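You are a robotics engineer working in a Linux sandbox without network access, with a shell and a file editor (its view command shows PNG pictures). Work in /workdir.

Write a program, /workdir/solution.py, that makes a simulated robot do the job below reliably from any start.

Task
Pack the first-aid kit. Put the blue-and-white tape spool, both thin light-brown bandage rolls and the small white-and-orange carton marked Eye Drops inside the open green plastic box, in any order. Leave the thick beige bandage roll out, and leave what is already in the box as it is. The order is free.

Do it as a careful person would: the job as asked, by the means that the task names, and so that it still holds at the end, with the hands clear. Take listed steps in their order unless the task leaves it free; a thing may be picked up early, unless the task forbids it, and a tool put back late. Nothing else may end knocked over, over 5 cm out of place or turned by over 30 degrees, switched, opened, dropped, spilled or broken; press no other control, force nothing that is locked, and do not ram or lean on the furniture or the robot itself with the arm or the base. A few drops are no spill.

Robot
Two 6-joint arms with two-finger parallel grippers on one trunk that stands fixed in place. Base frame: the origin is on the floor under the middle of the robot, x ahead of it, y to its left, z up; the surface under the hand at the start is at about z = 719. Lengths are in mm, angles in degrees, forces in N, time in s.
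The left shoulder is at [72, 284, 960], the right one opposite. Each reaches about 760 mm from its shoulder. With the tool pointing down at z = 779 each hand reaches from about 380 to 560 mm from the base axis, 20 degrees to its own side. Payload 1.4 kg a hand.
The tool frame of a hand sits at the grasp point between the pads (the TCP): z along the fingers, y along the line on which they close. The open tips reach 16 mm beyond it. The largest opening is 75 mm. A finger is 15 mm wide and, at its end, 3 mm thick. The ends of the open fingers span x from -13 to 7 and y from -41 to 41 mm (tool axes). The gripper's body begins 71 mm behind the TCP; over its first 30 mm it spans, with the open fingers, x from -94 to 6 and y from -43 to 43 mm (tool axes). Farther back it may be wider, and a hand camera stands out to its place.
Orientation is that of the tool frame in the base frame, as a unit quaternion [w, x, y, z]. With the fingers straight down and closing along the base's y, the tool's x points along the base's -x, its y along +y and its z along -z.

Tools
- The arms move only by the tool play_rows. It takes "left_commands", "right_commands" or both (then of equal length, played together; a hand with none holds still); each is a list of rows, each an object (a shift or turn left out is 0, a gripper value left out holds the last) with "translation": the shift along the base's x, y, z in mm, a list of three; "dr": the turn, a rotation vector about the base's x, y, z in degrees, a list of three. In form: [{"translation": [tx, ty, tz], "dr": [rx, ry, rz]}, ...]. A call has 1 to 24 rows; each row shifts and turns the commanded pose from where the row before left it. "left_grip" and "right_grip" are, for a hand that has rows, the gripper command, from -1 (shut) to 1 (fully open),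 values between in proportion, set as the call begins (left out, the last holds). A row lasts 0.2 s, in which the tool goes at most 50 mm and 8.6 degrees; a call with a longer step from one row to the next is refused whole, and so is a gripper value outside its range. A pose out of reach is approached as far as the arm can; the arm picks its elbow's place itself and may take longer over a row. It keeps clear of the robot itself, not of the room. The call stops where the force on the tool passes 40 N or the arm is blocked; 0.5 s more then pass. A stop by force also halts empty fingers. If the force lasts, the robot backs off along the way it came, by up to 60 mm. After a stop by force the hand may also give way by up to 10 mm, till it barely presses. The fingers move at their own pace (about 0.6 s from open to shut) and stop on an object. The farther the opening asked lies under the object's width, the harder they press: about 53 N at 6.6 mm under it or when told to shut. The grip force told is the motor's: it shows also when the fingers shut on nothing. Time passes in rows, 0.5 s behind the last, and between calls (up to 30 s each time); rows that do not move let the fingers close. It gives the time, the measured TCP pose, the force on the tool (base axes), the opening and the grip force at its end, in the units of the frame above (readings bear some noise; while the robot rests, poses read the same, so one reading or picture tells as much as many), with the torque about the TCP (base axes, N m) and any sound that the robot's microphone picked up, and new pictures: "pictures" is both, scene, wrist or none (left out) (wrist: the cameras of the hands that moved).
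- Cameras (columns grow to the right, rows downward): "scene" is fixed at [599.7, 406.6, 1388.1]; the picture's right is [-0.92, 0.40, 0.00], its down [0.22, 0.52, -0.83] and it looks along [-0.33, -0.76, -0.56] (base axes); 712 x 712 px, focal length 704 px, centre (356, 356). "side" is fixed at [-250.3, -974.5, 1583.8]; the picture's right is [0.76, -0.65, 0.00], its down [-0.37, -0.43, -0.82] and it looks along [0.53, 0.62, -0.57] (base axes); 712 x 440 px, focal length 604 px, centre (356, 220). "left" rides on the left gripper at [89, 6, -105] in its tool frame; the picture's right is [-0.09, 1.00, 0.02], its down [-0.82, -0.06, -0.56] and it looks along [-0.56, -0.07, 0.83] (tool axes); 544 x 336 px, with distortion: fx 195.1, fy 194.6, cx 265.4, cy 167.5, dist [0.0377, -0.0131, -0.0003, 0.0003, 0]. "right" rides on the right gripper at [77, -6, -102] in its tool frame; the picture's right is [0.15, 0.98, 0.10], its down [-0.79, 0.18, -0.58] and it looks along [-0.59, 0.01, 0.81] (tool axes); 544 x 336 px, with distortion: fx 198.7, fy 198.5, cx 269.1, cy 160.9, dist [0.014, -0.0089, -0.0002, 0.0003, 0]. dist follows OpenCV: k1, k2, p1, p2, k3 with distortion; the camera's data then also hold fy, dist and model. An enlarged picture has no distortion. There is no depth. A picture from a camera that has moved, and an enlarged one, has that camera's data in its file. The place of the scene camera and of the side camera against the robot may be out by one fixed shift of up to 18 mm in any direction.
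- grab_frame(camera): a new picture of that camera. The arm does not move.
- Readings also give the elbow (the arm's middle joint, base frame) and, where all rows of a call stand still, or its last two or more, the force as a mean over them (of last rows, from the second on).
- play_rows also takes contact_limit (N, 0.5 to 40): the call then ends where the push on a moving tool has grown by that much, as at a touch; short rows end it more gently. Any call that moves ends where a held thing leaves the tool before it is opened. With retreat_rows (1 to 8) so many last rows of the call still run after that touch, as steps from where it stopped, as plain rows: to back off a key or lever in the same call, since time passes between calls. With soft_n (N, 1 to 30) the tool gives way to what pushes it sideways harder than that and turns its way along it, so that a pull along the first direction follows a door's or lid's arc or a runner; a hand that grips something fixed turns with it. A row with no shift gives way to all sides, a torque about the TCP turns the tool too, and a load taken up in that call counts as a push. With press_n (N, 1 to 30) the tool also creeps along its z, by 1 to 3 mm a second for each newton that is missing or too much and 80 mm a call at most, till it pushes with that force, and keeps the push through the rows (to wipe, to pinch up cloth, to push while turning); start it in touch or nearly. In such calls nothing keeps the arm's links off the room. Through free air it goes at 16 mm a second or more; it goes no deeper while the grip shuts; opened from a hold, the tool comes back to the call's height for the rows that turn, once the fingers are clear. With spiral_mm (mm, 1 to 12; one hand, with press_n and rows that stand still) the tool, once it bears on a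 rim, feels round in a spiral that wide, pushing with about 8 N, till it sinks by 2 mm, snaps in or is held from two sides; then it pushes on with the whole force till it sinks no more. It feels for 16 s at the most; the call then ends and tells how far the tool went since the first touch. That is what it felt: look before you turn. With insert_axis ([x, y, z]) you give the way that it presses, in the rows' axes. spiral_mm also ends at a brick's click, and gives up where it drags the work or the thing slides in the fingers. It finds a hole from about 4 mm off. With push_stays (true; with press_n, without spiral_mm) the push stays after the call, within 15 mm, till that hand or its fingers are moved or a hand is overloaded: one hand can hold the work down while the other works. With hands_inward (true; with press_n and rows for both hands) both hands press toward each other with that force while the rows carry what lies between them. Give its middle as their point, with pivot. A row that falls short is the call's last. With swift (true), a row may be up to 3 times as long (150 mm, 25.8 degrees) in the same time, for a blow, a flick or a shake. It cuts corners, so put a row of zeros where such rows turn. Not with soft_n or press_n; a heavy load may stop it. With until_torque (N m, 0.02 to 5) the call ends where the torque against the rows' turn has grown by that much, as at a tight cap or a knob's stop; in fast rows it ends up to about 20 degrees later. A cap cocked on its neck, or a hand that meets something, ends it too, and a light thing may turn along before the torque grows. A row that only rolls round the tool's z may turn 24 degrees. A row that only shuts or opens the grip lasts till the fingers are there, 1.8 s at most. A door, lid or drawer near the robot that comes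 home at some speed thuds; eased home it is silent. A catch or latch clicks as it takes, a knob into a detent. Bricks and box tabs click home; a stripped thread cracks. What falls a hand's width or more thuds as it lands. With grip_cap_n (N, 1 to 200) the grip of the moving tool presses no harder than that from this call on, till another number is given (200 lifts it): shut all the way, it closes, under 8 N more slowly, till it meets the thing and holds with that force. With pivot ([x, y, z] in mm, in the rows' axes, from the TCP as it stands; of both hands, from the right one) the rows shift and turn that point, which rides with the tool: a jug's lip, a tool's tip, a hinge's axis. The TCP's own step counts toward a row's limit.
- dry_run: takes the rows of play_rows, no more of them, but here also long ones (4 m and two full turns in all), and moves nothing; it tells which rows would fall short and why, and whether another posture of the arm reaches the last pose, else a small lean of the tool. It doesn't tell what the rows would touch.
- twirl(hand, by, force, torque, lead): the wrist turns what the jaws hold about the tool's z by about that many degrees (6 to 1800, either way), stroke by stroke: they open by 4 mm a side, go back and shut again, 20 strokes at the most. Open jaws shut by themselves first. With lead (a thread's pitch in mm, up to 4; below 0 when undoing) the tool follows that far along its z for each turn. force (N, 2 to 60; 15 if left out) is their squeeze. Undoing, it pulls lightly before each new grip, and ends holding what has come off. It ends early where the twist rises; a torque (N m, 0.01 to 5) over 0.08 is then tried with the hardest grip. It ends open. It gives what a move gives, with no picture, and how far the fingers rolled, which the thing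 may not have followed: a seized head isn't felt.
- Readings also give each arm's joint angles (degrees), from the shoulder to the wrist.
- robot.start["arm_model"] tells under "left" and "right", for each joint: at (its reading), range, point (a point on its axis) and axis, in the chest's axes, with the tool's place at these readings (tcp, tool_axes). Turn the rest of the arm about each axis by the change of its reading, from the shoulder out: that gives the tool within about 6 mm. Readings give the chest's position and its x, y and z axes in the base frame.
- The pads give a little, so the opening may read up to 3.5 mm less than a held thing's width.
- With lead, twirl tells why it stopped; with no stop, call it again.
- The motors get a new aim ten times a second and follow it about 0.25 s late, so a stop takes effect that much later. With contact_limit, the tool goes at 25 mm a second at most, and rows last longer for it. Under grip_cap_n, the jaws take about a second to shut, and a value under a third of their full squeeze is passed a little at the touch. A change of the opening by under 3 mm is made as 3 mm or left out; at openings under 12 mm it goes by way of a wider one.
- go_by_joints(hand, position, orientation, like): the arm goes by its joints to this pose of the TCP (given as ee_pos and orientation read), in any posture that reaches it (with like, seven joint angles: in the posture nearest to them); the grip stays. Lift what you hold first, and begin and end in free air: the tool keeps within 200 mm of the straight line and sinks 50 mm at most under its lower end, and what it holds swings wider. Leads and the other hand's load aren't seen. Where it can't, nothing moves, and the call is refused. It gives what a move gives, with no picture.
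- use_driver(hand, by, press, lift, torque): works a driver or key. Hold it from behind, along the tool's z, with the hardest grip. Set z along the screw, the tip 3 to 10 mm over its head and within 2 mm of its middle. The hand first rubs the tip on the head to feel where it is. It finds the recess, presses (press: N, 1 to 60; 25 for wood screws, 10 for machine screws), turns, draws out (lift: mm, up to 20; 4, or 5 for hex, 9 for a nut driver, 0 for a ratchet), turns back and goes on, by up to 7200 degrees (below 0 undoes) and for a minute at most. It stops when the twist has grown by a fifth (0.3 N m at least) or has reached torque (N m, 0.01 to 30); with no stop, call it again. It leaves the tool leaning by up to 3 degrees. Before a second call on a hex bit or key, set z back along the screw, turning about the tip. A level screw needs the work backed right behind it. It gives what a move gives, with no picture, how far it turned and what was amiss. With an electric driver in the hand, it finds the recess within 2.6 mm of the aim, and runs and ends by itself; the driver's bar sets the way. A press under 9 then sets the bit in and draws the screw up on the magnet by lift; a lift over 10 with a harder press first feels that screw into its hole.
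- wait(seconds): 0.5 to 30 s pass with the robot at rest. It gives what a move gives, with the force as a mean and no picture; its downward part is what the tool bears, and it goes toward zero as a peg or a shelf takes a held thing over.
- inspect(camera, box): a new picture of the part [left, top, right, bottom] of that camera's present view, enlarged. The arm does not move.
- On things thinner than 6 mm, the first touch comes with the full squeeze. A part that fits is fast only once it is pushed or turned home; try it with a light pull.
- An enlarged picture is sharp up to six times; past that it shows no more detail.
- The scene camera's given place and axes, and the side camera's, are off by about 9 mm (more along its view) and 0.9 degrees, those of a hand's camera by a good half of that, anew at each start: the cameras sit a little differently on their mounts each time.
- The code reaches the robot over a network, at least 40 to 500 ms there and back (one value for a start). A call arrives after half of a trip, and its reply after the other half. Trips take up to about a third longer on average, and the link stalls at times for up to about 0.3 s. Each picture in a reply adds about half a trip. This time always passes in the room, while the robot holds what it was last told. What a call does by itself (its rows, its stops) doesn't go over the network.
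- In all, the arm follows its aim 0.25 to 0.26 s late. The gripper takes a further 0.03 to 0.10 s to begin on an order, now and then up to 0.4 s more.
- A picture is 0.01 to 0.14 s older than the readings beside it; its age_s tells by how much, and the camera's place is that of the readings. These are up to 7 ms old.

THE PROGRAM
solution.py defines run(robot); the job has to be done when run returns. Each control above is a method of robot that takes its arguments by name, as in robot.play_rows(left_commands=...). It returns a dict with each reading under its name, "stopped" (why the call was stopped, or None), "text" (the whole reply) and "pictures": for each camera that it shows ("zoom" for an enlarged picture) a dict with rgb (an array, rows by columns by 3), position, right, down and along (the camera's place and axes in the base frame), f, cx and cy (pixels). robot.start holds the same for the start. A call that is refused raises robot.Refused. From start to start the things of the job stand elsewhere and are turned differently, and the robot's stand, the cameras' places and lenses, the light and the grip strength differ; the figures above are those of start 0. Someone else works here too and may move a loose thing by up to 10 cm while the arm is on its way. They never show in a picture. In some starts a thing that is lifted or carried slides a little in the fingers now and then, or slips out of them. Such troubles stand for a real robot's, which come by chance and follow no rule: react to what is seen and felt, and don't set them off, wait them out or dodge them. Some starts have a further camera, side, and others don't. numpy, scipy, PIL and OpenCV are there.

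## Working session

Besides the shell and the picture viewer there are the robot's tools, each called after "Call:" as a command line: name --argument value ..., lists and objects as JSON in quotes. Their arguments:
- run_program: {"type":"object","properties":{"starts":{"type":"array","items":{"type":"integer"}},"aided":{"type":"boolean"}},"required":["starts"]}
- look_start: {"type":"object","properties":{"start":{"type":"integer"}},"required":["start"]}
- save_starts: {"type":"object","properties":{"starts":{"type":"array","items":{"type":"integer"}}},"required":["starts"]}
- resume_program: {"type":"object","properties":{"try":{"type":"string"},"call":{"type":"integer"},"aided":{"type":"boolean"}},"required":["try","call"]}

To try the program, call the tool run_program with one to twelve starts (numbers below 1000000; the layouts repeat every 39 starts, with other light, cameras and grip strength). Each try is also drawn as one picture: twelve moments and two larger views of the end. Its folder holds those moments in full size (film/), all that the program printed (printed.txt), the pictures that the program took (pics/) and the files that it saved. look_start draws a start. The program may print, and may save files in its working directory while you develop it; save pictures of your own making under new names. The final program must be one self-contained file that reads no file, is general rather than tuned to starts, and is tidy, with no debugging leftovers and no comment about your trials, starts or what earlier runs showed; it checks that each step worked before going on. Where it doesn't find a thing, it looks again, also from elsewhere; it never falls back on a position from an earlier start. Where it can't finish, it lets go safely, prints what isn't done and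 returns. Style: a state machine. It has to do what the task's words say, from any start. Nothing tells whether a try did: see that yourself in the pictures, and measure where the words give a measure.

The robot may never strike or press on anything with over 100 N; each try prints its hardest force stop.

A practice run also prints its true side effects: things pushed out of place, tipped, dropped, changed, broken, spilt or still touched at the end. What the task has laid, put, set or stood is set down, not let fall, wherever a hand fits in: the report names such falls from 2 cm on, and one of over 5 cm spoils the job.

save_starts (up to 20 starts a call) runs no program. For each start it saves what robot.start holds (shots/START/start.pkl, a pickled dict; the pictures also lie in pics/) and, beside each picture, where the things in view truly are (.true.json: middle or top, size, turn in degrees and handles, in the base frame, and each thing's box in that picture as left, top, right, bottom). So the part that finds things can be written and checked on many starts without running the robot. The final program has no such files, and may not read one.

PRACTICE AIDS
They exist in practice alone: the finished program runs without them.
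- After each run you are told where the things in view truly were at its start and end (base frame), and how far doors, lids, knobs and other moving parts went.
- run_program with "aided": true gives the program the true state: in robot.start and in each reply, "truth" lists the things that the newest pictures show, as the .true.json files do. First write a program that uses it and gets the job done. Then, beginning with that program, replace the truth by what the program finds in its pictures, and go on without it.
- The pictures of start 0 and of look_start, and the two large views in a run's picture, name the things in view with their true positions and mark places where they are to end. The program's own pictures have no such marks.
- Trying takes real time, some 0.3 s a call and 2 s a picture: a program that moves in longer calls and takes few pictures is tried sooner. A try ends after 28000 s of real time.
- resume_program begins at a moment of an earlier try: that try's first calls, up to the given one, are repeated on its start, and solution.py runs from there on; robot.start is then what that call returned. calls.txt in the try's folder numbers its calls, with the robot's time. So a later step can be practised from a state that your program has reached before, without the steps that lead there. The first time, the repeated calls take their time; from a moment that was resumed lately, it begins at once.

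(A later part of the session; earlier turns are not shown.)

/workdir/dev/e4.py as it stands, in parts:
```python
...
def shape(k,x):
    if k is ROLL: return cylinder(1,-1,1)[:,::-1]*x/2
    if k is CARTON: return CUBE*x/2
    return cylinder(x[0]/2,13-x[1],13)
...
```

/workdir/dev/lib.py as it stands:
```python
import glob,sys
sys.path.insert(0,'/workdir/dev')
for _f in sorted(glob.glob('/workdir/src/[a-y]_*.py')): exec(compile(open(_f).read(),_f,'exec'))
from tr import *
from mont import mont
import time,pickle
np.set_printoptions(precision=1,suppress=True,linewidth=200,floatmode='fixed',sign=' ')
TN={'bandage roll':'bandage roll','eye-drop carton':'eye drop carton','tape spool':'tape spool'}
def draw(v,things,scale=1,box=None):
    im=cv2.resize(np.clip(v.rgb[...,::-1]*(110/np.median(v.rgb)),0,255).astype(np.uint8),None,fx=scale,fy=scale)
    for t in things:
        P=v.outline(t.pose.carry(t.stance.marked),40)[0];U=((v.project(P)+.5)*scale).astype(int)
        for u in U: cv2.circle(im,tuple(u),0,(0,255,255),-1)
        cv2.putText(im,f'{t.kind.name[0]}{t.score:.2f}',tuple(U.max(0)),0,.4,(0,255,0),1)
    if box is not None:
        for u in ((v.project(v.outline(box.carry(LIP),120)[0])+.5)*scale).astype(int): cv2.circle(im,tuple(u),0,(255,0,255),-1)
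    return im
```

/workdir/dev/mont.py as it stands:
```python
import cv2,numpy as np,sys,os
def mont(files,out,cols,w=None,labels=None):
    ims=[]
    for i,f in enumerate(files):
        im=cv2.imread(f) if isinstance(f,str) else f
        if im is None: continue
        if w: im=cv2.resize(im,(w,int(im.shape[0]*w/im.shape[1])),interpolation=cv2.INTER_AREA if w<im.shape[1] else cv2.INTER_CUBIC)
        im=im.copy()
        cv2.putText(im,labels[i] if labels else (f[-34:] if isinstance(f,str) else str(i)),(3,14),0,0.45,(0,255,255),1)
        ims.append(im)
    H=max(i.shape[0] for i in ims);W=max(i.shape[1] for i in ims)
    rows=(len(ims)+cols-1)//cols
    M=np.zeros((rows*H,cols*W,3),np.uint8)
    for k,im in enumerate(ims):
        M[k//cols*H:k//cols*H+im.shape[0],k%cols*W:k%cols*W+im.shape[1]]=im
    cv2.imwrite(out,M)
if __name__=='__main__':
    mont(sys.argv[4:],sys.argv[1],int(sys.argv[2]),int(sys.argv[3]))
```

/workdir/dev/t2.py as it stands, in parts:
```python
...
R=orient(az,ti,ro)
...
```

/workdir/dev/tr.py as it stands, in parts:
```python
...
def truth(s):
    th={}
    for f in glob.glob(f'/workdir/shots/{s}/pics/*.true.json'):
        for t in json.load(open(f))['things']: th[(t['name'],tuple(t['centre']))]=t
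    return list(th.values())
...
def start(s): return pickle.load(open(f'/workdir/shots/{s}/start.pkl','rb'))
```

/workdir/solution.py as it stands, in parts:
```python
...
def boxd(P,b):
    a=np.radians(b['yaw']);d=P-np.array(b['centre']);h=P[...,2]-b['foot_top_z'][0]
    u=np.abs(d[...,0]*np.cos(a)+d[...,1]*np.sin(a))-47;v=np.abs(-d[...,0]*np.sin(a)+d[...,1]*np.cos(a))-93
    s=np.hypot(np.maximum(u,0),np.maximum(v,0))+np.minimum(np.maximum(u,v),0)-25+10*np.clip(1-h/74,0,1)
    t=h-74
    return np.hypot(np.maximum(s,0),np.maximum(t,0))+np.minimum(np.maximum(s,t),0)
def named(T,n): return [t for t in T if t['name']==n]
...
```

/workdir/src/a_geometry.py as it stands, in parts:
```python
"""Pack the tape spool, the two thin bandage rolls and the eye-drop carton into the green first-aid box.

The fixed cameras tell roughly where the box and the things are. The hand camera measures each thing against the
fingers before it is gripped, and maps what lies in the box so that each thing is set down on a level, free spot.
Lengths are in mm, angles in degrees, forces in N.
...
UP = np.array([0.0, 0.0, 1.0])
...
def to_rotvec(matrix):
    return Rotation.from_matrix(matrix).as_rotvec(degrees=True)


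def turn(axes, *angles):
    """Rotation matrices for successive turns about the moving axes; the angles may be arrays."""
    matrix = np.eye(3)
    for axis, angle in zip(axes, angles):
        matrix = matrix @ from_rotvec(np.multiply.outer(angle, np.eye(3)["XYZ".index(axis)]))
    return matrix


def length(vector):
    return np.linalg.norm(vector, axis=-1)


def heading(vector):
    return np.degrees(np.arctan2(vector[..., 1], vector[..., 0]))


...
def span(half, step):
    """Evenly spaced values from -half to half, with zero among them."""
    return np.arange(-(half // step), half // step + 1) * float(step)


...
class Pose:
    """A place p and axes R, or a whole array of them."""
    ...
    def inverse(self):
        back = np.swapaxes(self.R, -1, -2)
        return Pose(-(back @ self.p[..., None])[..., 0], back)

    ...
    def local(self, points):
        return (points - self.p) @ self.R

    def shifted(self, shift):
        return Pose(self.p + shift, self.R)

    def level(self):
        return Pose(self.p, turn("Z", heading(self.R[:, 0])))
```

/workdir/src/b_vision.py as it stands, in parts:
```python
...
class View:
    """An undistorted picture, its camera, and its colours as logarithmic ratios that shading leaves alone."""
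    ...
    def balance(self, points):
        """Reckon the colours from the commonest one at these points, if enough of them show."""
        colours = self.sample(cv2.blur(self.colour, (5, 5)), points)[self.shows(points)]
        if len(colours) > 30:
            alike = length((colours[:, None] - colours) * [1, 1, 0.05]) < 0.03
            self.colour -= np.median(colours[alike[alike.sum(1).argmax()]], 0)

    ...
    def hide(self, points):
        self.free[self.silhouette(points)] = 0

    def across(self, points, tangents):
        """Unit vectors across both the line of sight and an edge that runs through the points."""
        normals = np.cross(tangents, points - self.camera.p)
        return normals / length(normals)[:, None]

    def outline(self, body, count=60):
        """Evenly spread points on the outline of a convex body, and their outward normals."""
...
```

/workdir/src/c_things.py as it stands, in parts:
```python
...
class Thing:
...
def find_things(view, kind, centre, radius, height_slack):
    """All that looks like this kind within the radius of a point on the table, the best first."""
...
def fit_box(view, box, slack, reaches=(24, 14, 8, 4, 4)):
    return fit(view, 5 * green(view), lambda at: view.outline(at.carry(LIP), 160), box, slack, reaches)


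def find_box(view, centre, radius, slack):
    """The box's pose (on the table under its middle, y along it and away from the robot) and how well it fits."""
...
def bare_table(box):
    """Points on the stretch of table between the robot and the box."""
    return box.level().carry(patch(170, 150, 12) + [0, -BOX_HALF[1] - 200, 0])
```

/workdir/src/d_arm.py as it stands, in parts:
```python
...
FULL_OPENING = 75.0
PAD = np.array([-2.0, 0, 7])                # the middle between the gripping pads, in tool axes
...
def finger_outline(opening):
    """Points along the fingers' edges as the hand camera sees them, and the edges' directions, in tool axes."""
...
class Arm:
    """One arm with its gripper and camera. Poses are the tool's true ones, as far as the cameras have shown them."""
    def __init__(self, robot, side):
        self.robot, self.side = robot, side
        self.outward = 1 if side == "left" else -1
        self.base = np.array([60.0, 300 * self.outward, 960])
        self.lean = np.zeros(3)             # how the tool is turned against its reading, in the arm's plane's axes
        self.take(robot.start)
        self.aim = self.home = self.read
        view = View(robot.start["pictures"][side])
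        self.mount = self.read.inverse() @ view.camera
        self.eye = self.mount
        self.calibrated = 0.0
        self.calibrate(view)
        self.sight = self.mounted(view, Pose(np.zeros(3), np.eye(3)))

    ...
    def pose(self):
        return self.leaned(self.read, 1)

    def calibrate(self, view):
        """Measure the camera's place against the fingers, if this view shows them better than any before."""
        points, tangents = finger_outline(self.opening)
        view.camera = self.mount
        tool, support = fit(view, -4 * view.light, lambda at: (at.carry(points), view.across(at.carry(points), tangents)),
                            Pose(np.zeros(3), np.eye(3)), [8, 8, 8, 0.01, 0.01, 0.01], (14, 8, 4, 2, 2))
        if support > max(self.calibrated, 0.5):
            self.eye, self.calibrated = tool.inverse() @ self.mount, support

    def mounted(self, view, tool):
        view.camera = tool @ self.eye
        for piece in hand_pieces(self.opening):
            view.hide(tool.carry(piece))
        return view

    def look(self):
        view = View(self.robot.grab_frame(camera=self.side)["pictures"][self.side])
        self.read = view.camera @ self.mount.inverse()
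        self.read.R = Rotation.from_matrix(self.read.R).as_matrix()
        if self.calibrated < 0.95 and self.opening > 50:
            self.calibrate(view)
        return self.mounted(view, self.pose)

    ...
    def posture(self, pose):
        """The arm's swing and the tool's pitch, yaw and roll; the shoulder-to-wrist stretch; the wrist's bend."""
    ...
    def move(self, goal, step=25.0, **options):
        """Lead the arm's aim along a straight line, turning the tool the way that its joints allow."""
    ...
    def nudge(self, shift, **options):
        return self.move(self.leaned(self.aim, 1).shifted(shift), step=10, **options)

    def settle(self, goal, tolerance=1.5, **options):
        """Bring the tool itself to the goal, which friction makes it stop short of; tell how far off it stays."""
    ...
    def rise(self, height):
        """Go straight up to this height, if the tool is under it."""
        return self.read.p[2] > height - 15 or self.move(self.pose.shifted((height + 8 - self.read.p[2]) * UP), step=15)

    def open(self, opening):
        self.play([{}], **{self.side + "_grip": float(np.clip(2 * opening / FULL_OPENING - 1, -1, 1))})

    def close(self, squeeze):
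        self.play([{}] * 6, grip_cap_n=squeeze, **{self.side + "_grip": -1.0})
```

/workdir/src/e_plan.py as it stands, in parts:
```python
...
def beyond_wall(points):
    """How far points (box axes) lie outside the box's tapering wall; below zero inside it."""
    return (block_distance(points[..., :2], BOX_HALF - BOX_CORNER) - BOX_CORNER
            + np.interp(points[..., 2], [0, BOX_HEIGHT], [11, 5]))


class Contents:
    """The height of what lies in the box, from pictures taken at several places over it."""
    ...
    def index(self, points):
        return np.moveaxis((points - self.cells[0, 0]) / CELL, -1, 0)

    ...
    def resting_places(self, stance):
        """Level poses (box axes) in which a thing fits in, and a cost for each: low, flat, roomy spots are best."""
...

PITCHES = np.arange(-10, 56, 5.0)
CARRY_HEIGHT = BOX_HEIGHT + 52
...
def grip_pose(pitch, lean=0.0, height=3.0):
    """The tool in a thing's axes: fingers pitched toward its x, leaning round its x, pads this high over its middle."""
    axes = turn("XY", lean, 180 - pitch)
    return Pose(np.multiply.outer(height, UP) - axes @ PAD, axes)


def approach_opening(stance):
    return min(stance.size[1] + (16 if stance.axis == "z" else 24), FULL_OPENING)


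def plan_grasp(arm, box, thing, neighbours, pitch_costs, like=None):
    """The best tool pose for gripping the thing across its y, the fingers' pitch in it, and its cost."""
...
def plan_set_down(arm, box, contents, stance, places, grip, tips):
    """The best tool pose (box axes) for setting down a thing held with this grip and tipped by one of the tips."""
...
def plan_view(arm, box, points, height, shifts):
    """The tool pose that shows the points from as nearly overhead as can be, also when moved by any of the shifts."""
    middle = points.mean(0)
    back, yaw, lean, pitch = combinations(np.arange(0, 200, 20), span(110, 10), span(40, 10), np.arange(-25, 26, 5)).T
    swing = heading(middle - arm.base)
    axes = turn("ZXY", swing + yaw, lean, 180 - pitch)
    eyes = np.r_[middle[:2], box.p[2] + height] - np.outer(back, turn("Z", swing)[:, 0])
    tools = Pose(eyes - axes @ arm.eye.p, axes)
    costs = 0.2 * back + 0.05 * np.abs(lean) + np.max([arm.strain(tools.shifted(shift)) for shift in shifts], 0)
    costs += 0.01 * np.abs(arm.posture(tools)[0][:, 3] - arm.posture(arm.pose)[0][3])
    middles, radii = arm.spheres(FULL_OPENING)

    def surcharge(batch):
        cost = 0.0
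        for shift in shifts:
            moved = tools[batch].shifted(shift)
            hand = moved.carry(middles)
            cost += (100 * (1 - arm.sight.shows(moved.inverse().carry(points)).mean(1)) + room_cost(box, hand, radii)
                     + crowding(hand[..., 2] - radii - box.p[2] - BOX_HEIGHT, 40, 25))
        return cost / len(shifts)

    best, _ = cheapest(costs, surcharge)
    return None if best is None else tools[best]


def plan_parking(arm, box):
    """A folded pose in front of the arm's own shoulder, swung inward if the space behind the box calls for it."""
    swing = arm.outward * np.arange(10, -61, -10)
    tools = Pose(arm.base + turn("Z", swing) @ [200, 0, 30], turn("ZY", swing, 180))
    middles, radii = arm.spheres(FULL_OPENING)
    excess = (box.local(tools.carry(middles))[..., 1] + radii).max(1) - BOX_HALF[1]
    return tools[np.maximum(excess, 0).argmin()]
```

```bash
cd /workdir && python - <<'EOF'
a=open('src/d_arm.py').read()
a=a.replace('''        self.eye = self.mount
        self.calibrated = 0.0
        self.calibrate(view)
''','''        self.eye = self.calibrate(view)
''')
i=a.index('    def calibrate');j=a.index('    def mounted')
a=a[:i]+'''    def calibrate(self, view):
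        """The camera's true pose in tool axes, measured on the fingers that it sees."""
        points, tangents = finger_outline(self.opening)
        view.camera = self.mount
        normals = view.across(points, tangents)
        tool, support = fit(view, -4 * view.light, lambda at: (at.carry(points), normals), ORIGIN,
                            [8, 8, 8, 0.01, 0.01, 0.01], (14, 8, 4, 2, 2))
        return tool.inverse() @ self.mount if support > 0.5 else self.mount

'''+a[j:]
a=a.replace('''        if self.calibrated < 0.95 and self.opening > 50:
            self.calibrate(view)
''','').replace("self.mounted(view, Pose(np.zeros(3), np.eye(3)))","self.mounted(view, ORIGIN)")
open('src/d_arm.py','w').write(a)
a=open('src/a_geometry.py').read()
a+='''

ORIGIN = Pose(np.zeros(3), np.eye(3))
'''
open('src/a_geometry.py','w').write(a)
a=open('src/e_plan.py').read()
a=a.replace("np.arange(10, -61, -10)","np.arange(0, -61, -10)")
open('src/e_plan.py','w').write(a)
EOF
cat > src/f_job.py <<'EOF'
# ---------------------------------------------------------------- the job

NOMINAL_TABLE = np.array([450.0, 0, 719])
LIKELY = 0.33       # score from which a fixed camera's find is worth a closer look
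SURE = 0.58         # score from which the hand camera's find is trusted
MOST_ATTEMPTS = 16
MOST_SURVEYS = 8


class State(Enum):
    SURVEY = auto()
    SCAN_BOX = auto()
    CHOOSE = auto()
    SWEEP = auto()
    APPROACH = auto()
    GRASP = auto()
    CARRY = auto()
    SET_DOWN = auto()
    FINISH = auto()


class Packing:
    """The state machine. Each state is the method of the same name, which returns the next state."""

    def __init__(self, robot):
        self.robot = robot
        self.arm, self.idle = Arm(robot, "right"), Arm(robot, "left")
        self.box = None             # level pose of the box
        self.contents = None
        self.leads = []             # things seen outside the box, still to be looked at closely
        self.packed = []
        self.surveys = self.attempts = 0
        self.thing = self.neighbours = self.places = self.pitch_costs = self.grasp_pose = self.pitch = self.grip = None

    def run(self):
        state = State.SURVEY
        while state:
            state = getattr(self, state.name.lower())()

    @property
    def carry_height(self):
        return self.box.p[2] + CARRY_HEIGHT

    def missing(self):
        return [kind for kind in KINDS for _ in range(kind.count - self.packed.count(kind))]

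    def travel(self, goal):
        return self.arm.rise(self.carry_height) and self.arm.move(goal)

    def survey(self):
        self.surveys += 1
        finds = []
        for camera in ("scene", "side"):
            if camera in self.robot.start["pictures"]:
                view = View(self.robot.start["pictures"][camera])
                box, support = find_box(view, NOMINAL_TABLE, 700, [30, 30, 1, 1, 1, 10])
                if support > 0.4:
                    finds.append((support, box.level(), view))
        self.box = max(finds, key=lambda find: find[0])[1]
        self.leads = []
        for _, box, view in finds:
            view.hide(box.carry(LIP))
            view.balance(bare_table(box))
            for kind in KINDS:
                for thing in find_things(view, kind, box.carry(np.array([0, -170.0, 0])), 420, 1):
                    thing.pose = thing.pose.shifted(self.box.p - box.p)
                    if thing.score > LIKELY and beyond_wall(self.box.local(thing.pose.p)) > 5:
                        same = [o for o in self.leads if o.kind is kind and length(o.pose.p - thing.pose.p) < 30]
                        if same:
                            same[0].score += thing.score
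                        else:
                            self.leads.append(thing)
        self.idle.move(plan_parking(self.idle, self.box))
        return State.SCAN_BOX

    def scan_box(self):
        arm = self.arm
        arm.rise(self.carry_height)
        shifts = np.array([[-22, -30, 0], [30, 0, 0], [-22, 30, 0]]) @ self.box.R.T
        middle = plan_view(arm, self.box, self.box.carry(LIP[::2]), 265, shifts)
        arm.open(FULL_OPENING)
        sightings = []
        for shift in shifts:
            self.travel(middle.shifted(shift))
            view = arm.look()
            box, support = find_box(view, self.box.p, 200, [30, 30, 10, 4, 4, 10])
            self.note("scan", support, box.p, to_rotvec(box.R @ self.box.R.T))  #DBG
            sightings.append((view, box))
        axes = Rotation.from_matrix([box.R for _, box in sightings]).mean().as_matrix()
        sightings = [(view, fit_box(view, Pose(box.p, axes), [20, 20, 20, 0.1, 0.1, 0.3], (8, 4, 4))[0])
                     for view, box in sightings]
        self.contents = Contents(sightings)
        seen = arm.pose.inverse() @ sightings[-1][1]
        arm.lean += turn("Z", -heading(arm.pose.p - arm.base)) @ np.degrees(np.cross(axes[:, 2], UP))
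        box = (arm.pose @ seen).level()
        if self.thing is None:
            for lead in self.leads:
                lead.pose = lead.pose.shifted(box.p - self.box.p)
        self.box = box
        return State.CHOOSE

    def choose(self):
        missing = self.missing()
        leads = [lead for lead in self.leads if lead.kind in missing]
        self.attempts += 1
        if not leads or self.attempts > 6:
            return State.FINISH
        self.thing = min(leads, key=lambda lead: (KINDS.index(lead.kind), -lead.score))
        self.leads.remove(self.thing)
        self.places = self.contents.resting_places(self.thing.stance)
        costs = np.array([plan_set_down(self.arm, self.box, self.contents, self.thing.stance, self.places,
                                        grip_pose(pitch), [0])[1] for pitch in PITCHES])
        self.pitch_costs = np.minimum((costs + 0.05 * (PITCHES[:, None] - PITCHES) ** 2).min(1), 300)
        self.note("pitch costs", costs)  #DBG
        self.neighbours = []
        return State.APPROACH

    def sight_thing(self, radius, height_slack):
        view = self.arm.look()
        view.hide(self.box.carry(LIP))
        view.balance(bare_table(self.box))
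        old = self.thing
        centre = old.pose.p - old.stance.size[2] / 2 * UP
        finds = [thing for thing in find_things(view, old.kind, centre, radius, height_slack)
                 if beyond_wall(self.box.local(thing.pose.p)) > 5]
        self.note("finds", [(round(t.score, 2), t.pose.p, heading(t.pose.R[:, 0]).round()) for t in finds[:3]])  #DBG
        finds = [thing for thing in finds if thing.score > 0.45]
        if finds:
            self.thing = max(finds, key=lambda thing: thing.score - length(thing.pose.p - old.pose.p) / 400)
        return view if finds else None

    def plan(self, like=None):
        self.grasp_pose, self.pitch, cost = plan_grasp(self.arm, self.box, self.thing, self.neighbours,
                                                       self.pitch_costs, like)
        self.note("grasp", cost, self.pitch, self.grasp_pose and (self.grasp_pose.p, self.arm.posture(self.grasp_pose)))  #DBG
        return self.grasp_pose is not None

    def approach(self):
        arm = self.arm
        if not self.plan():
            return State.CHOOSE
        for _ in range(3):
            above = Pose(np.r_[self.grasp_pose.p[:2], self.carry_height], self.grasp_pose.R)
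            self.travel(above)
            view = self.sight_thing(130, 4)
            if not view:
                return State.CHOOSE
            centre = np.r_[self.thing.pose.p[:2], self.box.p[2]]
            self.neighbours = [other for kind in KINDS for other in find_things(view, kind, centre, 130, 4)
                               if other.score > SURE and length(other.pose.p - self.thing.pose.p) > 24]
            if not self.plan(above):
                return State.CHOOSE
            if length((self.grasp_pose.p - above.p)[:2]) < 25 and length(to_rotvec(self.grasp_pose.R @ above.R.T)) < 20:
                break
        return State.GRASP

    def grasp(self):
        arm, width = self.arm, self.thing.stance.size[1]
        self.travel(Pose(np.r_[self.grasp_pose.p[:2], self.carry_height], self.grasp_pose.R))
        arm.open(approach_opening(self.thing.stance))
        clear = (self.thing.stance.size[2] + 10) * UP
        arm.settle(self.grasp_pose.shifted(clear), 6)
        if not (self.sight_thing(40, 6) and self.plan(self.grasp_pose)):
            return State.CHOOSE
        arm.settle(self.grasp_pose.shifted(0.75 * clear), 3)
        arm.settle(self.grasp_pose, contact_limit=15)
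        self.sight_thing(30, 6)
        arm.close(self.thing.kind.squeeze)
        if abs(arm.opening + 1.5 - width) > 6:
            arm.open(approach_opening(self.thing.stance))
            return State.CHOOSE
        self.grip = grip_pose(self.pitch)
        return State.CARRY

    def feel_grip(self, view):
        stance = self.thing.stance
        view.balance(bare_table(self.box))
        held, support = fit(view, self.thing.kind.contrast(view), lambda at: view.outline(at.carry(stance.marked)),
                            self.arm.pose @ self.grip.inverse(), [8, 1, 8, 1, 8, 1], (10, 7, 5, 4, 4))
        grip = held.inverse() @ self.arm.pose
        self.note("in hand", support, grip.carry(PAD), to_rotvec(grip.R @ self.grip.R.T))  #DBG

    def carry(self):
        arm = self.arm
        arm.rise(self.carry_height)
        self.feel_grip(arm.look())
        tool, cost = plan_set_down(arm, self.box, self.contents, self.thing.stance, self.places, self.grip, span(15, 5))
        self.target = tool
        tool = self.box @ tool
        self.note("set down", cost, (self.target @ self.grip.inverse()).p, heading((self.target @ self.grip.inverse()).R[:, 0]), arm.posture(tool))  #DBG
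        self.travel(Pose(np.r_[tool.p[:2], self.carry_height], tool.R))
        return State.SET_DOWN

    def set_down(self):
        arm = self.arm
        view = arm.look()
        box, support = fit_box(view, self.box, [10, 10, 4, 1, 1, 3], (14, 8, 4, 4))
        self.note("refit", support, box.p - self.box.p, to_rotvec(box.R @ self.box.R.T))  #DBG
        self.feel_grip(view)
        tool = (box if support > 0.4 else self.box) @ self.target
        arm.settle(Pose(np.r_[tool.p[:2], self.carry_height - 20], tool.R), 3)
        arm.settle(tool.shifted(12 * UP), 2.5, contact_limit=12)
        for _ in range(8):
            before = arm.read.p[2]
            if not arm.nudge(-5 * UP, contact_limit=8) or before - arm.read.p[2] < 1.5:
                break
        self.note("touch", arm.read.p - tool.p)  #DBG
        arm.look()  #DBG
        arm.nudge(6 * UP)
        arm.open(self.thing.stance.size[1] + 10)
        self.packed.append(self.thing.kind)
        return State.SCAN_BOX

    def finish(self):
        self.travel(self.arm.home)


def run(robot):
    Packing(robot).run()
EOF
cat > src/z_debug.py <<'EOF'
import pickle, time, traceback
np.set_printoptions(precision=1, suppress=True, linewidth=250, floatmode='fixed', legacy='1.25')
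LOG = []
def say(*a):
    print(*[round(float(x), 2) if isinstance(x, (float, np.floating)) else x for x in a], file=open('log.txt', 'a'))
Packing.note = lambda self, *a: say('   #', *a)
class Spy:
    def __init__(s, r): s.r = r; s.start = r.start; s.Refused = r.Refused; s.job = None; s.n = 0; s.state = ''
    def __getattr__(s, name):
        def call(**kw):
            r = getattr(s.r, name)(**kw); s.n += 1; j = s.job
            if name == 'play_rows':
                h = 'left' if 'left_commands' in kw else 'right'; a = j.arm if j.arm.side == h else j.idle
                extra = [l for l in r['text'].split('\n') if l and not l.startswith(('left_', 'right_', 't:', 'chest', 'truth'))]
                say(f"  {s.n} {h[0]} t={r['t']} n={len(kw[h+'_commands'])} p={np.array(r[h+'_ee_pos'])} lag={a.aim.p-r[h+'_ee_pos']} F={np.array(r[h+'_ft_force'])} o={r[h+'_opening']} g={r[h+'_gripper_force']}",
                    *[f'{k}={v:.2f}' for k, v in kw.items() if 'commands' not in k], ('STOP ' + str(r['stopped'])) if r['stopped'] else '', ' | '.join(extra)[:400])
                LOG.append(dict(n=s.n, state=s.state, side=h, q=r[h+'_joint angles'], aim=(a.aim.p, a.aim.R), p=r[h+'_ee_pos'], F=r[h+'_ft_force']))
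            for cam, pic in (r.get('pictures') or {}).items():
                say(f'  {s.n} picture {cam}')
                P = lambda x: None if x is None else (x.p.copy(), x.R.copy())
                LOG.append(dict(n=s.n, state=s.state, cam=cam, pic=pic, truth=r.get('truth'), eye=P(j.arm.eye), mount=P(j.arm.mount), lean=j.arm.lean.copy(), open=j.arm.opening,
                                box=P(j.box), kind=j.thing and j.thing.kind.name, thing=j.thing and P(j.thing.pose), grip=P(j.grip)))
            return r
        return call
def _wrap(name):
    f = getattr(Packing, name, None)
    def g(self):
        self.robot.state = name; t = time.process_time(); say('==', name, self.thing.kind.name if self.thing else '')
        r = f(self)
        if name == 'scan_box' and self.contents: say('   # lean', self.arm.lean, 'box', self.box.p); LOG.append(dict(n=self.robot.n, state='map', H=self.contents.heights))
        if name == 'survey': say('   # leads', [(t.kind.name[:4], round(t.score, 2), t.pose.p) for t in self.leads])
        say('   cpu', time.process_time() - t)
        return r
    setattr(Packing, name, g)
for _s in State: _wrap(_s.name.lower())
def run(robot):
    spy = Spy(robot); spy.job = Packing(spy)
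    try: spy.job.run()
    except Exception: say(traceback.format_exc()); print(traceback.format_exc()[-600:])
    pickle.dump(dict(log=LOG, start={k: v for k, v in robot.start.items()}), open('log.pkl', 'wb'))
EOF
cat > dev/build.sh <<'EOF'
#!/bin/bash
cd /workdir
python - "$1" <<'PY'
import glob,sys
dbg=sys.argv[1]=='debug'
s='\n\n\n'.join(open(f).read().strip('\n') for f in sorted(glob.glob('src/[a-z]_*.py' if dbg else 'src/[a-y]_*.py')))+'\n'
if not dbg: s=''.join(l for l in s.splitlines(True) if '#DBG' not in l)
compile(s,'solution.py','exec');open('solution.py','w').write(s);print(s.count('\n'),'lines')
PY
EOF
chmod +x dev/build.sh; dev/build.sh debug
cat > dev/e8.py <<'EOF'
# offline planner check with a synthetic height map
from lib import *
def synth():
    C=Contents.__new__(Contents)
    def mm(self,s,level):
        c=self.cells;H=np.full(c.shape[:2],6.);H[(abs(c[...,0]+34)<25)&(abs(c[...,1]-20)<45)]=36;H[(abs(c[...,0]+34)<13)&(abs(c[...,1]-80)<20)]=30;H[(abs(c[...,0]-10)<40)&(abs(c[...,1]+78)<21)]=30
        return (abs(H-level)>1)*.4
    C.mismatch=lambda s,l:mm(C,s,l);C.__init__(None);return C
C=synth()
for s in map(int,sys.argv[1:]):
    T=truth(s);b=named(T,'first-aid box')[0];B=Pose(np.r_[b['centre'][:2],b['foot_top_z'][0]],turn('Z',b['yaw']));A=Arm(type('R',(),dict(start=start(s))),'right')
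    t0=time.time();sh=np.array([[-22,-30,0],[30,0,0],[-22,30,0]])@B.R.T;V=plan_view(A,B,B.carry(LIP[::2]),265,sh)
    print(s,'r',int(length((B.p-A.base)[:2])),'view cam',B.local((V@A.eye).p),A.posture(V)[0],f'{time.time()-t0:.1f}s')
    for k in KINDS:
        t0=time.time();S=k.stances[0];pl=C.resting_places(S);R=[plan_set_down(A,B,C,S,pl,grip_pose(p),[0]) for p in PITCHES];cs=np.array([r[1] for r in R]);pc=np.minimum((cs+.05*(PITCHES[:,None]-PITCHES)**2).min(1),300)
        for t in named(T,TN[k.name]):
            yaw=t['yaw'] if 'yaw' in t else heading(max(np.diff(t['corners'],axis=0)[:2],key=length))
            th=Thing(k,S,Pose(np.array(t['centre']),turn('Z',yaw)));g,p,c=plan_grasp(A,B,th,[],pc)
            if g is None: print('   ',k.name,'NO GRASP');continue
            tool,c2=plan_set_down(A,B,C,S,pl,grip_pose(p),span(15,5));o=tool and tool@grip_pose(p).inverse()
            print('   ',k.name[:4],f'pitch {p:.0f} lean {np.degrees(np.arcsin(g.R[2,1])):.0f} grasp {c-np.interp(p,PITCHES,pc):.0f} place {c2:.0f}',o and (o.p,int(heading(o.R[:,0])),int(np.degrees(np.arcsin(o.R[2,0])))),f'{time.time()-t0:.1f}s')
EOF
timeout 550 python dev/e8.py 0 2 4 15
```

```text
1036 lines
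0 r 501 view cam [   0.0   14.3  265.0] [-31.6 168.2 -19.0  95.3] 0.2s
    band pitch 35 lean 0 grasp 4 place 0 (array([ 20.0,  55.0,  20.2]), 80, 0) 0.8s
    band pitch 15 lean -5 grasp 5 place 1 (array([ 16.0,  45.0,  20.2]), 89, 0) 0.8s
    eye- pitch 20 lean 0 grasp 4 place 0 (array([ 24.0,  50.0,  21.0]), 180, 0) 0.6s
    tape pitch 40 lean 0 grasp 5 place -0 (array([ 16.0,  75.0,  19.0]), 70, 0) 1.7s
2 r 522 view cam [   0.0   14.3  265.0] [ 51.8 158.3  18.1 -95.3] 0.1s
    band pitch 40 lean 5 grasp 32 place 1 (array([ 24.0,  55.0,  20.2]), 70, 0) 0.8s
    band pitch 10 lean 5 grasp 5 place 2 (array([ 16.0, -15.0,  20.2]), 89, 0) 0.8s
    eye-drop carton NO GRASP
    tape pitch 40 lean 0 grasp 5 place -0 (array([ 16.0,  75.0,  19.0]), 70, 0) 1.5s
4 r 585 view cam [ 101.2 -134.5  265.0] [  9.4 165.6  14.0 -46.6] 0.1s
    band pitch 35 lean 0 grasp 4 place 2 (array([ 20.0, -10.0,  20.2]), 80, 0) 0.8s
    band pitch 35 lean 0 grasp 7 place 2 (array([ 20.0, -10.0,  20.2]), 80, 0) 0.8s
    eye- pitch 30 lean 0 grasp 4 place 1 (array([ 16.0, -20.0,  21.0]), 80, 0) 0.6s
    tape pitch 45 lean 5 grasp 51 place 7 (array([ 16.0, -30.0,  19.0]), 70, -9) 2.1s
15 r 600 view cam [ 117.7 -121.9  265.0] [ 16.9 150.1  29.6 -37.6] 0.1s
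    band pitch 30 lean 0 grasp 5 place 5 (array([ 20.0, -10.0,  20.2]), 80, 0) 1.2s
    band pitch 20 lean -5 grasp 6 place 7 (array([ 12.0, -70.0,  44.3]), 180, 0) 1.2s
    eye- pitch 30 lean 0 grasp 4 place 3 (array([ 20.0, -20.0,  21.0]), 80, 0) 0.9s
    tape spool NO GRASP
```

```bash
cd /workdir && python - <<'EOF'
a=open('src/e_plan.py').read()
a=a.replace("costs = 0.2 * back +","costs = 0.4 * back +").replace("np.arange(-10, 56, 5.0)","np.arange(-15, 61, 5.0)")
open('src/e_plan.py','w').write(a)
for f,o,n in(('src/f_job.py',"np.array([[-22, -30, 0], [30, 0, 0], [-22, 30, 0]]) @ self.box.R.T","np.array([[0, -35, 0], [-55, 0, 0], [0, 35, 0]]) @ turn(\"Z\", heading(self.box.p - arm.base)).T"),('dev/e8.py',"np.array([[-22,-30,0],[30,0,0],[-22,30,0]])@B.R.T","np.array([[0,-35,0],[-55,0,0],[0,35,0]])@turn('Z',heading(B.p-A.base)).T")):
    a=open(f).read();assert o in a;open(f,'w').write(a.replace(o,n))
EOF
python dev/e8.py 0 4 15 | grep view; dev/build.sh debug
```

```text
0 r 501 view cam [   0.0   14.3  265.0] [-31.6 168.2 -19.0  95.3] 0.1s
4 r 585 view cam [ 22.5 -18.8 265.0] [-19.7 158.1 -17.8  96.0] 0.1s
15 r 600 view cam [ 26.2 -16.0 265.0] [ 17.8 148.1  22.4 -94.7] 0.1s
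1036 lines
```

Call:
run_program --starts '[0]' --aided true

```text
start 0: the program ran to its end; ended at 279 s after 150 calls; force stops 0; side effects: none; picture: runs/006_start0/film.png
truly, at the start (base frame, mm): tape spool middle [626.0, -309.0, 732.0], turned -93.0 degrees; first-aid box middle [542.0, -437.0, 756.0], turned -137.0 degrees; bandage roll middle [492.0, -195.0, 732.0]; bandage roll middle [434.0, -286.0, 731.0]; eye drop carton middle [343.0, -101.0, 734.0], turned 91.0 degrees; tablet strip middle [382.0, -457.0, 733.0], turned -164.0 degrees; plaster pack middle [380.0, -447.0, 725.0], turned -165.0 degrees; antiseptic bottle middle [486.0, -377.0, 735.0], turned -47.0 degrees; ointment tube middle [428.0, -510.0, 725.0], turned -41.0 degrees; tube cap middle [402.0, -540.0, 730.0], turned -41.0 degrees; medicine spoon middle [483.0, -450.0, 726.0], turned -135.0 degrees; bottle cap middle [518.0, -347.0, 735.0], turned -47.0 degrees; vitamin strip middle [517.0, -430.0, 725.0], turned -136.0 degrees; short tablet strip middle [542.0, -352.0, 738.0], turned 43.0 degrees; crepe bandage middle [471.0, -541.0, 741.0]; cut tablet strip middle [530.0, -380.0, 725.0], turned -137.0 degrees
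truly, at the end (base frame, mm): tape spool middle [490.0, -384.0, 760.0], turned -93.0 degrees; first-aid box middle [542.0, -438.0, 756.0], turned -140.0 degrees; bandage roll middle [496.0, -446.0, 737.0]; bandage roll middle [543.0, -460.0, 739.0]; eye drop carton middle [597.0, -495.0, 754.0], turned -5.0 degrees; tablet strip middle [382.0, -457.0, 733.0], turned -164.0 degrees; plaster pack middle [380.0, -447.0, 725.0], turned -165.0 degrees; antiseptic bottle middle [490.0, -376.0, 735.0], turned -49.0 degrees; ointment tube middle [428.0, -510.0, 725.0], turned -41.0 degrees; tube cap middle [402.0, -540.0, 730.0], turned -41.0 degrees; bottle cap middle [523.0, -347.0, 735.0], turned -49.0 degrees; medicine spoon middle [492.0, -462.0, 726.0], turned -137.0 degrees; vitamin strip middle [519.0, -431.0, 725.0], turned -139.0 degrees; crepe bandage middle [471.0, -541.0, 741.0]; short tablet strip middle [547.0, -353.0, 738.0], turned 41.0 degrees; cut tablet strip middle [533.0, -381.0, 725.0], turned -139.0 degrees
```

View /workdir/runs/006_start0/film.png

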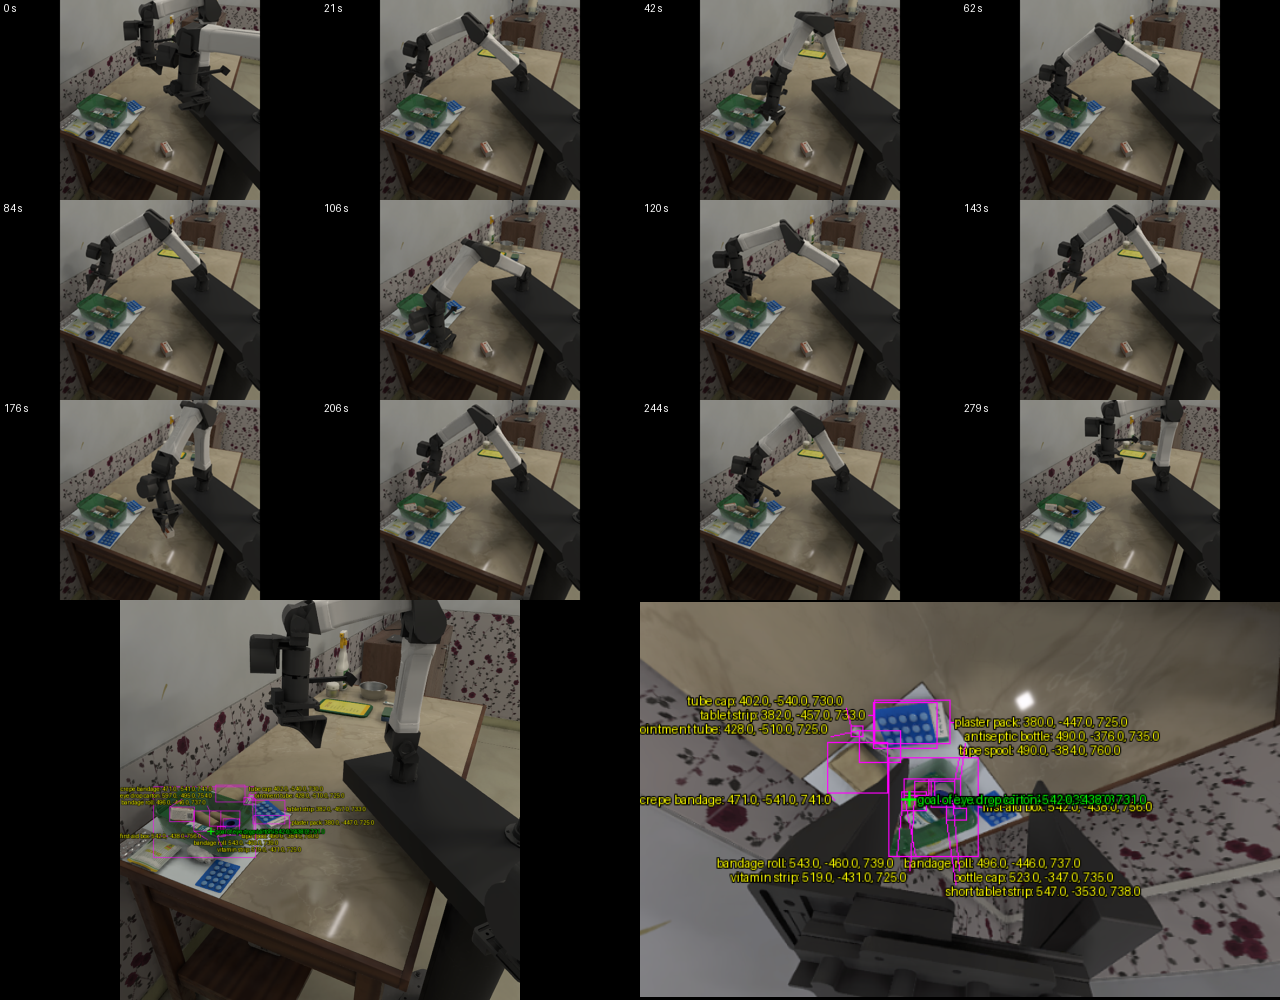

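```bash
cd /workdir; sed 's/array(//g; s/  */ /g' runs/006_start0/log.txt | cut -c1-210 | head -75; grep -c . runs/006_start0/log.txt; grep -E 'STOP|touch|in hand|refit|set down' runs/006_start0/log.txt | sed 's/array(//g; s/  */ /g' | cut -c1-260 | tail -n +6
```

```text
== survey 
 1 l t=7.1 n=15 p=[260.8 299.9 989.3] lag=[-0.8 0.1 0.7] F=[-0.8 -1.9 -0.2] o=74.9 g=0.0 left joints allow a turn about the tool's z of: [120.0, -120.0]
 # leads [('band', 1.25, [ 436.2, -307.0, 734.0])), ('band', 0.97, [ 500.9, -209.7, 734.0])), ('eye-', 1.44, [ 343.8, -114.6, 734.5])), ('tape', 1.9, [ 633.1, -334.5, 732.6])), ('band', 0.47, [ 468.0, -553.0, 7
 cpu 3.4
== scan_box 
 2 r t=8.2 n=1 p=[ 283.0 -357.3 982.9] lag=[-0.1 -0.2 0.0] F=[-0.1 0.4 -0.4] o=74.9 g=0.1 right_grip=1.00 right joints allow a turn about the tool's z of: [140.0, -110.0]
 3 r t=13.5 n=22 p=[ 542.9 -554.0 871.5] lag=[ 2.8 -1.5 -4.0] F=[-9.0 9.3 -1.4] o=74.9 g=0.2 right joints allow a turn about the tool's z of: [20.0, -30.0]
 4 picture right
 # scan 0.69 [ 542.4 -438.0 723.6] [ 0.8 -1.0 -0.5]
 5 r t=17.4 n=3 p=[ 504.2 -505.7 863.1] lag=[0.9 1.2 4.4] F=[ 5.9 -4.9 -1.0] o=74.9 g=0.1 right joints allow a turn about the tool's z of: [20.0, -220.0]
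 6 picture right
 # scan 0.74 [ 544.2 -433.6 724.3] [-0.0 -2.3 -0.1]
 7 r t=21.1 n=3 p=[ 566.5 -489.7 871.9] lag=[ 2.0 0.4 -4.4] F=[-9.5 6.0 -0.5] o=74.9 g=0.1 right joints allow a turn about the tool's z of: [10.0, -70.0]
 8 picture right
 # scan 0.98 [ 544.1 -434.2 722.7] [ 2.4 -1.4 -0.2]
 # lean [-1.5 1.1 0.0] box [ 539.5 -437.6 722.4]
 cpu 6.56
== choose 
 # pitch costs [29.1 20.9 13.8 4.1 3.2 3.1 3.1 2.8 2.5 2.5 2.5 2.5 3.0 15.4 26.8 41.3]
 cpu 1.29
== approach bandage roll
 # grasp 6.99 35.0 ([ 425.2, -281.0, 744.4]), ([ -4.3, 152.2, -25.1, -37.9]), 263.3965846365181, -11.127703009918868))
 9 r t=30.8 n=24 p=[ 430.6 -290.8 846.3] lag=[-5.4 9.8 2.1] F=[-0.3 -1.8 -0.6] o=74.9 g=0.1 right joints allow a turn about the tool's z of: [160.0, -80.0]
 10 r t=31.9 n=1 p=[ 425.5 -283.5 845.5] lag=[-0.3 2.5 2.9] F=[ 5.4 -1.4 -1.1] o=74.9 g=0.0 right joints allow a turn about the tool's z of: [160.0, -80.0]
 11 picture right
 # finds [(0.88, [ 434.9, -286.9, 735.4]), 43.0), (0.77, [ 495.6, -184.5, 729.2]), 44.0), (0.0, [ 288.5, -172.4, 736.8]), 96.0)]
 # grasp 11.92 15.0 ([ 431.8, -289.1, 744.6]), ([ 2.7, 164.2, -7.4, -39.8]), 319.3656595997656, 11.79939309096265))
 12 r t=34.7 n=6 p=[ 431.6 -289.6 849.7] lag=[ 0.2 0.5 -1.3] F=[-0.7 -0.8 -0.8] o=74.9 g=0.0 right joints allow a turn about the tool's z of: [160.0, -70.0]
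 13 picture right
 # finds [(0.9, [ 432.0, -288.0, 735.2]), 43.0), (0.77, [ 492.5, -187.1, 728.6]), 44.0)]
 # grasp 8.41 15.0 ([ 428.9, -290.1, 744.4]), ([ 2.6, 164.2, -7.4, -39.9]), 316.47287272716784, 11.388145394029902))
 cpu 0.45
== grasp bandage roll
 14 r t=36.4 n=1 p=[ 431.6 -289.5 849.9] lag=[-2.7 -0.6 -1.5] F=[ 4.6 -0.1 -0.4] o=74.9 g=0.1 right joints allow a turn about the tool's z of: [170.0, -70.0]
 15 r t=37.7 n=1 p=[ 430.8 -290.0 849.0] lag=[-1.9 -0.1 -0.6] F=[ 1.2 -0.5 0.7] o=52.8 g=0.1 right_grip=0.40 right joints allow a turn about the tool's z of: [170.0, -70.0]
 16 r t=39.7 n=6 p=[ 429.1 -290.3 786.6] lag=[-2.0 0.1 -4.3] F=[ 1.1 -1.0 1.3] o=52.8 g=0.1 right joints allow a turn about the tool's z of: [170.0, -70.0]
 17 picture right
 # finds [(0.71, [ 432.0, -288.2, 733.6]), 43.0)]
 # grasp 8.56 15.0 ([ 428.9, -290.3, 742.9]), ([ 2.5, 164.2, -7.4, -39.9]), 316.2641043373713, 11.07768779073502))
 18 r t=41.6 n=2 p=[ 429.4 -291.0 771.2] lag=[-2.3 0.8 -3.8] F=[-0.8 0.1 2.2] o=52.8 g=0.0 right joints allow a turn about the tool's z of: [170.0, -70.0]
 19 r t=43.6 n=3 p=[ 425.7 -290.8 741.9] lag=[ 0.8 1.3 -2.8] F=[-2.3 0.2 2.8] o=52.8 g=0.0 contact_limit=15.00 right joints allow a turn about the tool's z of: [170.0, -70.0]
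 20 r t=44.6 n=1 p=[ 428.9 -290.2 742.2] lag=[ 0.8 1.2 -2.2] F=[-3.5 -0.3 1.5] o=52.8 g=0.0 contact_limit=15.00 right joints allow a turn about the tool's z of: [170.0, -70.0]
 21 picture right
 # finds [(0.81, [ 433.5, -288.0, 732.1]), 43.0)]
 22 r t=49.5 n=6 p=[ 429.3 -290.6 742.2] lag=[ 0.4 1.6 -2.2] F=[-2.3 -0.4 1.5] o=23.6 g=10.3 grip_cap_n=12.00 right_grip=-1.00 right joints allow a turn about the tool's z of: [170.0, -70.0]
 cpu 0.13
== carry bandage roll
 23 r t=51.9 n=8 p=[ 425.8 -290.5 848.8] lag=[ 3.5 -0.1 7.6] F=[ 0.0 0.6 -2.3] o=23.6 g=10.4 right joints allow a turn about the tool's z of: [170.0, -70.0]
 24 picture right
 # in hand 0.62 [-5.2 -0.0 8.5] [-0.0 0.5 0.3]
 # set down 3.08 [16.0 5.0 23.9] 80.0 ([-18.1, 167.0, 7.6, 36.9]), 453.94591574646665, 39.00746047930264)
 25 r t=56.7 n=17 p=[ 530.2 -445.2 851.0] lag=[-0.7 -4.1 -2.6] F=[-11.9 3.8 -1.4] o=23.6 g=10.8 right joints allow a turn about the tool's z of: [80.0, -160.0]
 cpu 0.06
== set_down bandage roll
 26 picture right
 # refit 0.66 [ 0.7 -3.1 -5.0] [ 1.0 1.0 -0.1]
 # in hand 0.67 [-1.8 0.8 3.2] [-0.0 -1.2 0.1]
 27 r t=58.5 n=2 p=[ 530.2 -454.2 829.7] lag=[-0.1 -1.6 -4.4] F=[-7.8 3.4 0.8] o=23.6 g=10.9 right joints allow a turn about the tool's z of: [80.0, -160.0]
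 28 r t=62.1 n=6 p=[ 531.2 -454.3 763.0] lag=[-0.6 -0.3 -5.0] F=[-1.9 0.7 1.1] o=23.6 g=10.6 contact_limit=12.00 right joints allow a turn about the tool's z of: [80.0, -160.0]
 29 r t=63.1 n=1 p=[ 531.5 -454.4 756.2] lag=[-0.9 -0.2 -3.2] F=[0.1 0.1 1.0] o=23.6 g=11.1 contact_limit=8.00 right joints allow a turn about the tool's z of: [80.0, -160.0]
 30 r t=64.2 n=1 p=[ 532.9 -454.4 751.7] lag=[-2.3 -0.2 -3.7] F=[ 4.6 -2.3 2.0] o=23.6 g=10.9 contact_limit=8.00 right joints allow a turn about the tool's z of: [80.0, -160.0]
 31 r t=65.4 n=1 p=[ 536.0 -456.0 751.7] lag=[-5.4 1.4 -8.7] F=[ 7.0 -3.3 1.8] o=23.6 g=11.3 contact_limit=8.00 right joints allow a turn about the tool's z of: [80.0, -160.0]
 # touch [ 5.3 -3.0 1.3]
 32 picture right
 33 r t=67.0 n=1 p=[ 537.0 -456.2 752.2] lag=[-6.4 1.6 -3.2] F=[ 3.7 -1.3 1.0] o=23.6 g=11.0 right joints allow a turn about the tool's z of: [80.0, -160.0]
 34 r t=68.7 n=1 p=[ 537.6 -457.3 752.9] lag=[-7.0 2.7 -3.9] F=[ 2.7 -0.5 -0.1] o=38.0 g=0.0 right_grip=0.03 right joints allow a turn about the tool's z of: [80.0, -160.0]
 cpu 0.07
== scan_box bandage roll
 35 r t=71.1 n=8 p=[ 535.7 -455.4 846.0] lag=[ 1.9 -1.9 10.4] F=[ 0.2 0.4 -1.9] o=38.4 g=0.1 right joints allow a turn about the tool's z of: [80.0, -160.0]
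 36 r t=72.5 n=1 p=[ 535.0 -455.5 846.8] lag=[ 2.6 -1.8 9.6] F=[-0.9 0.5 -2.5] o=74.9 g=0.0 right_grip=1.00 right joints allow a turn about the tool's z of: [80.0, -160.0]
 37 r t=76.0 n=13 p=[ 542.9 -525.4 875.0] lag=[ 0.1 -0.9 -4.7] F=[-2.8 2.0 0.9] o=74.9 g=0.1 right joints allow a turn about the tool's z of: [20.0, -80.0]
 38 picture right
 # scan 0.83 [ 540.6 -440.3 721.9] [ 0.8 0.5 -3.7]
 39 r t=79.7 n=3 p=[ 499.1 -479.2 867.2] lag=[0.7 1.7 3.1] F=[ 7.0 -5.3 -0.6] o=74.9 g=0.0 right joints allow a turn about the tool's z of: [20.0, -220.0]
 40 picture right
277
 # in hand 0.69 [-2.8 0.2 7.1] [-0.0 -6.5 -0.2]
 # set down 7.2 [ 16.0 -30.0 41.2] 90.0 ([-19.0, 179.3, -1.7, 30.3]), 484.1239671920346, 60.9394236585897)
 # refit 0.71 [ 0.4 -1.9 -2.0] [-0.8 -0.6 -1.1]
 # in hand 0.55 [8.8 0.9 0.6] [-0.0 -2.5 -0.2]
 67 r t=128.0 n=4 p=[ 509.3 -427.5 809.3] lag=[ 2.0 -3.7 -27.2] F=[-0.3 -0.3 -0.6] o=24.3 g=10.3 contact_limit=12.00 STOP stopped in row 3 (right hand): the force on the tool changed by as much as was asked; the commanded pose now lies on the row's line, as fa
 68 r t=129.4 n=1 p=[ 508.3 -426.8 806.3] lag=[ 1.0 -0.7 -2.0] F=[-2.1 1.3 -1.2] o=24.3 g=10.1 contact_limit=8.00 STOP stopped in row 1 (right hand): the force on the tool changed by as much as was asked; the commanded pose now lies on the row's line, as far a
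 # touch [-1.5 -0.6 36.4]
 # in hand 0.64 [0.2 0.2 3.7] [ 0.1 -3.6 -0.1]
 # set down 5.94 [-16.0 70.0 36.8] 150.0 ([-21.8, 153.4, -17.2, -28.4]), 473.98346569649044, 30.08861391808748)
 # refit 0.58 [ 0.5 -5.8 -0.2] [-0.3 -0.5 1.1]
 # in hand 0.67 [2.5 0.6 2.9] [ 0.0 -4.6 -0.3]
 101 r t=189.7 n=5 p=[ 596.1 -488.7 798.7] lag=[ 1.1 -0.2 -22.7] F=[-0.1 0.3 -1.3] o=31.5 g=6.5 contact_limit=12.00 STOP stopped in row 4 (right hand): the force on the tool changed by as much as was asked; the commanded pose now lies on the row's line, as far
 102 r t=190.9 n=1 p=[ 594.6 -489.0 795.7] lag=[ 1.5 0.3 -2.0] F=[-3.3 1.9 -0.6] o=31.5 g=6.5 contact_limit=8.00 STOP stopped in row 1 (right hand): the force on the tool changed by as much as was asked; the commanded pose now lies on the row's line, as far al
 # touch [-1.9 -1.5 29.5]
 # in hand 0.74 [-2.2 -0.3 5.3] [ 0.2 -6.7 -0.0]
 # set down 7.1 [ 8.0 -75.0 40.0] 90.0 ([-10.7, 163.5, 10.7, 37.0]), 381.52726927218595, 23.980423397966756)
 # refit 0.91 [ 1.4 -2.1 -4.8] [-0.1 1.3 -0.1]
 # in hand 0.76 [-2.0 -0.3 5.2] [ 0.1 -6.6 -0.0]
 # touch [ 3.5 -2.9 -0.3]
```

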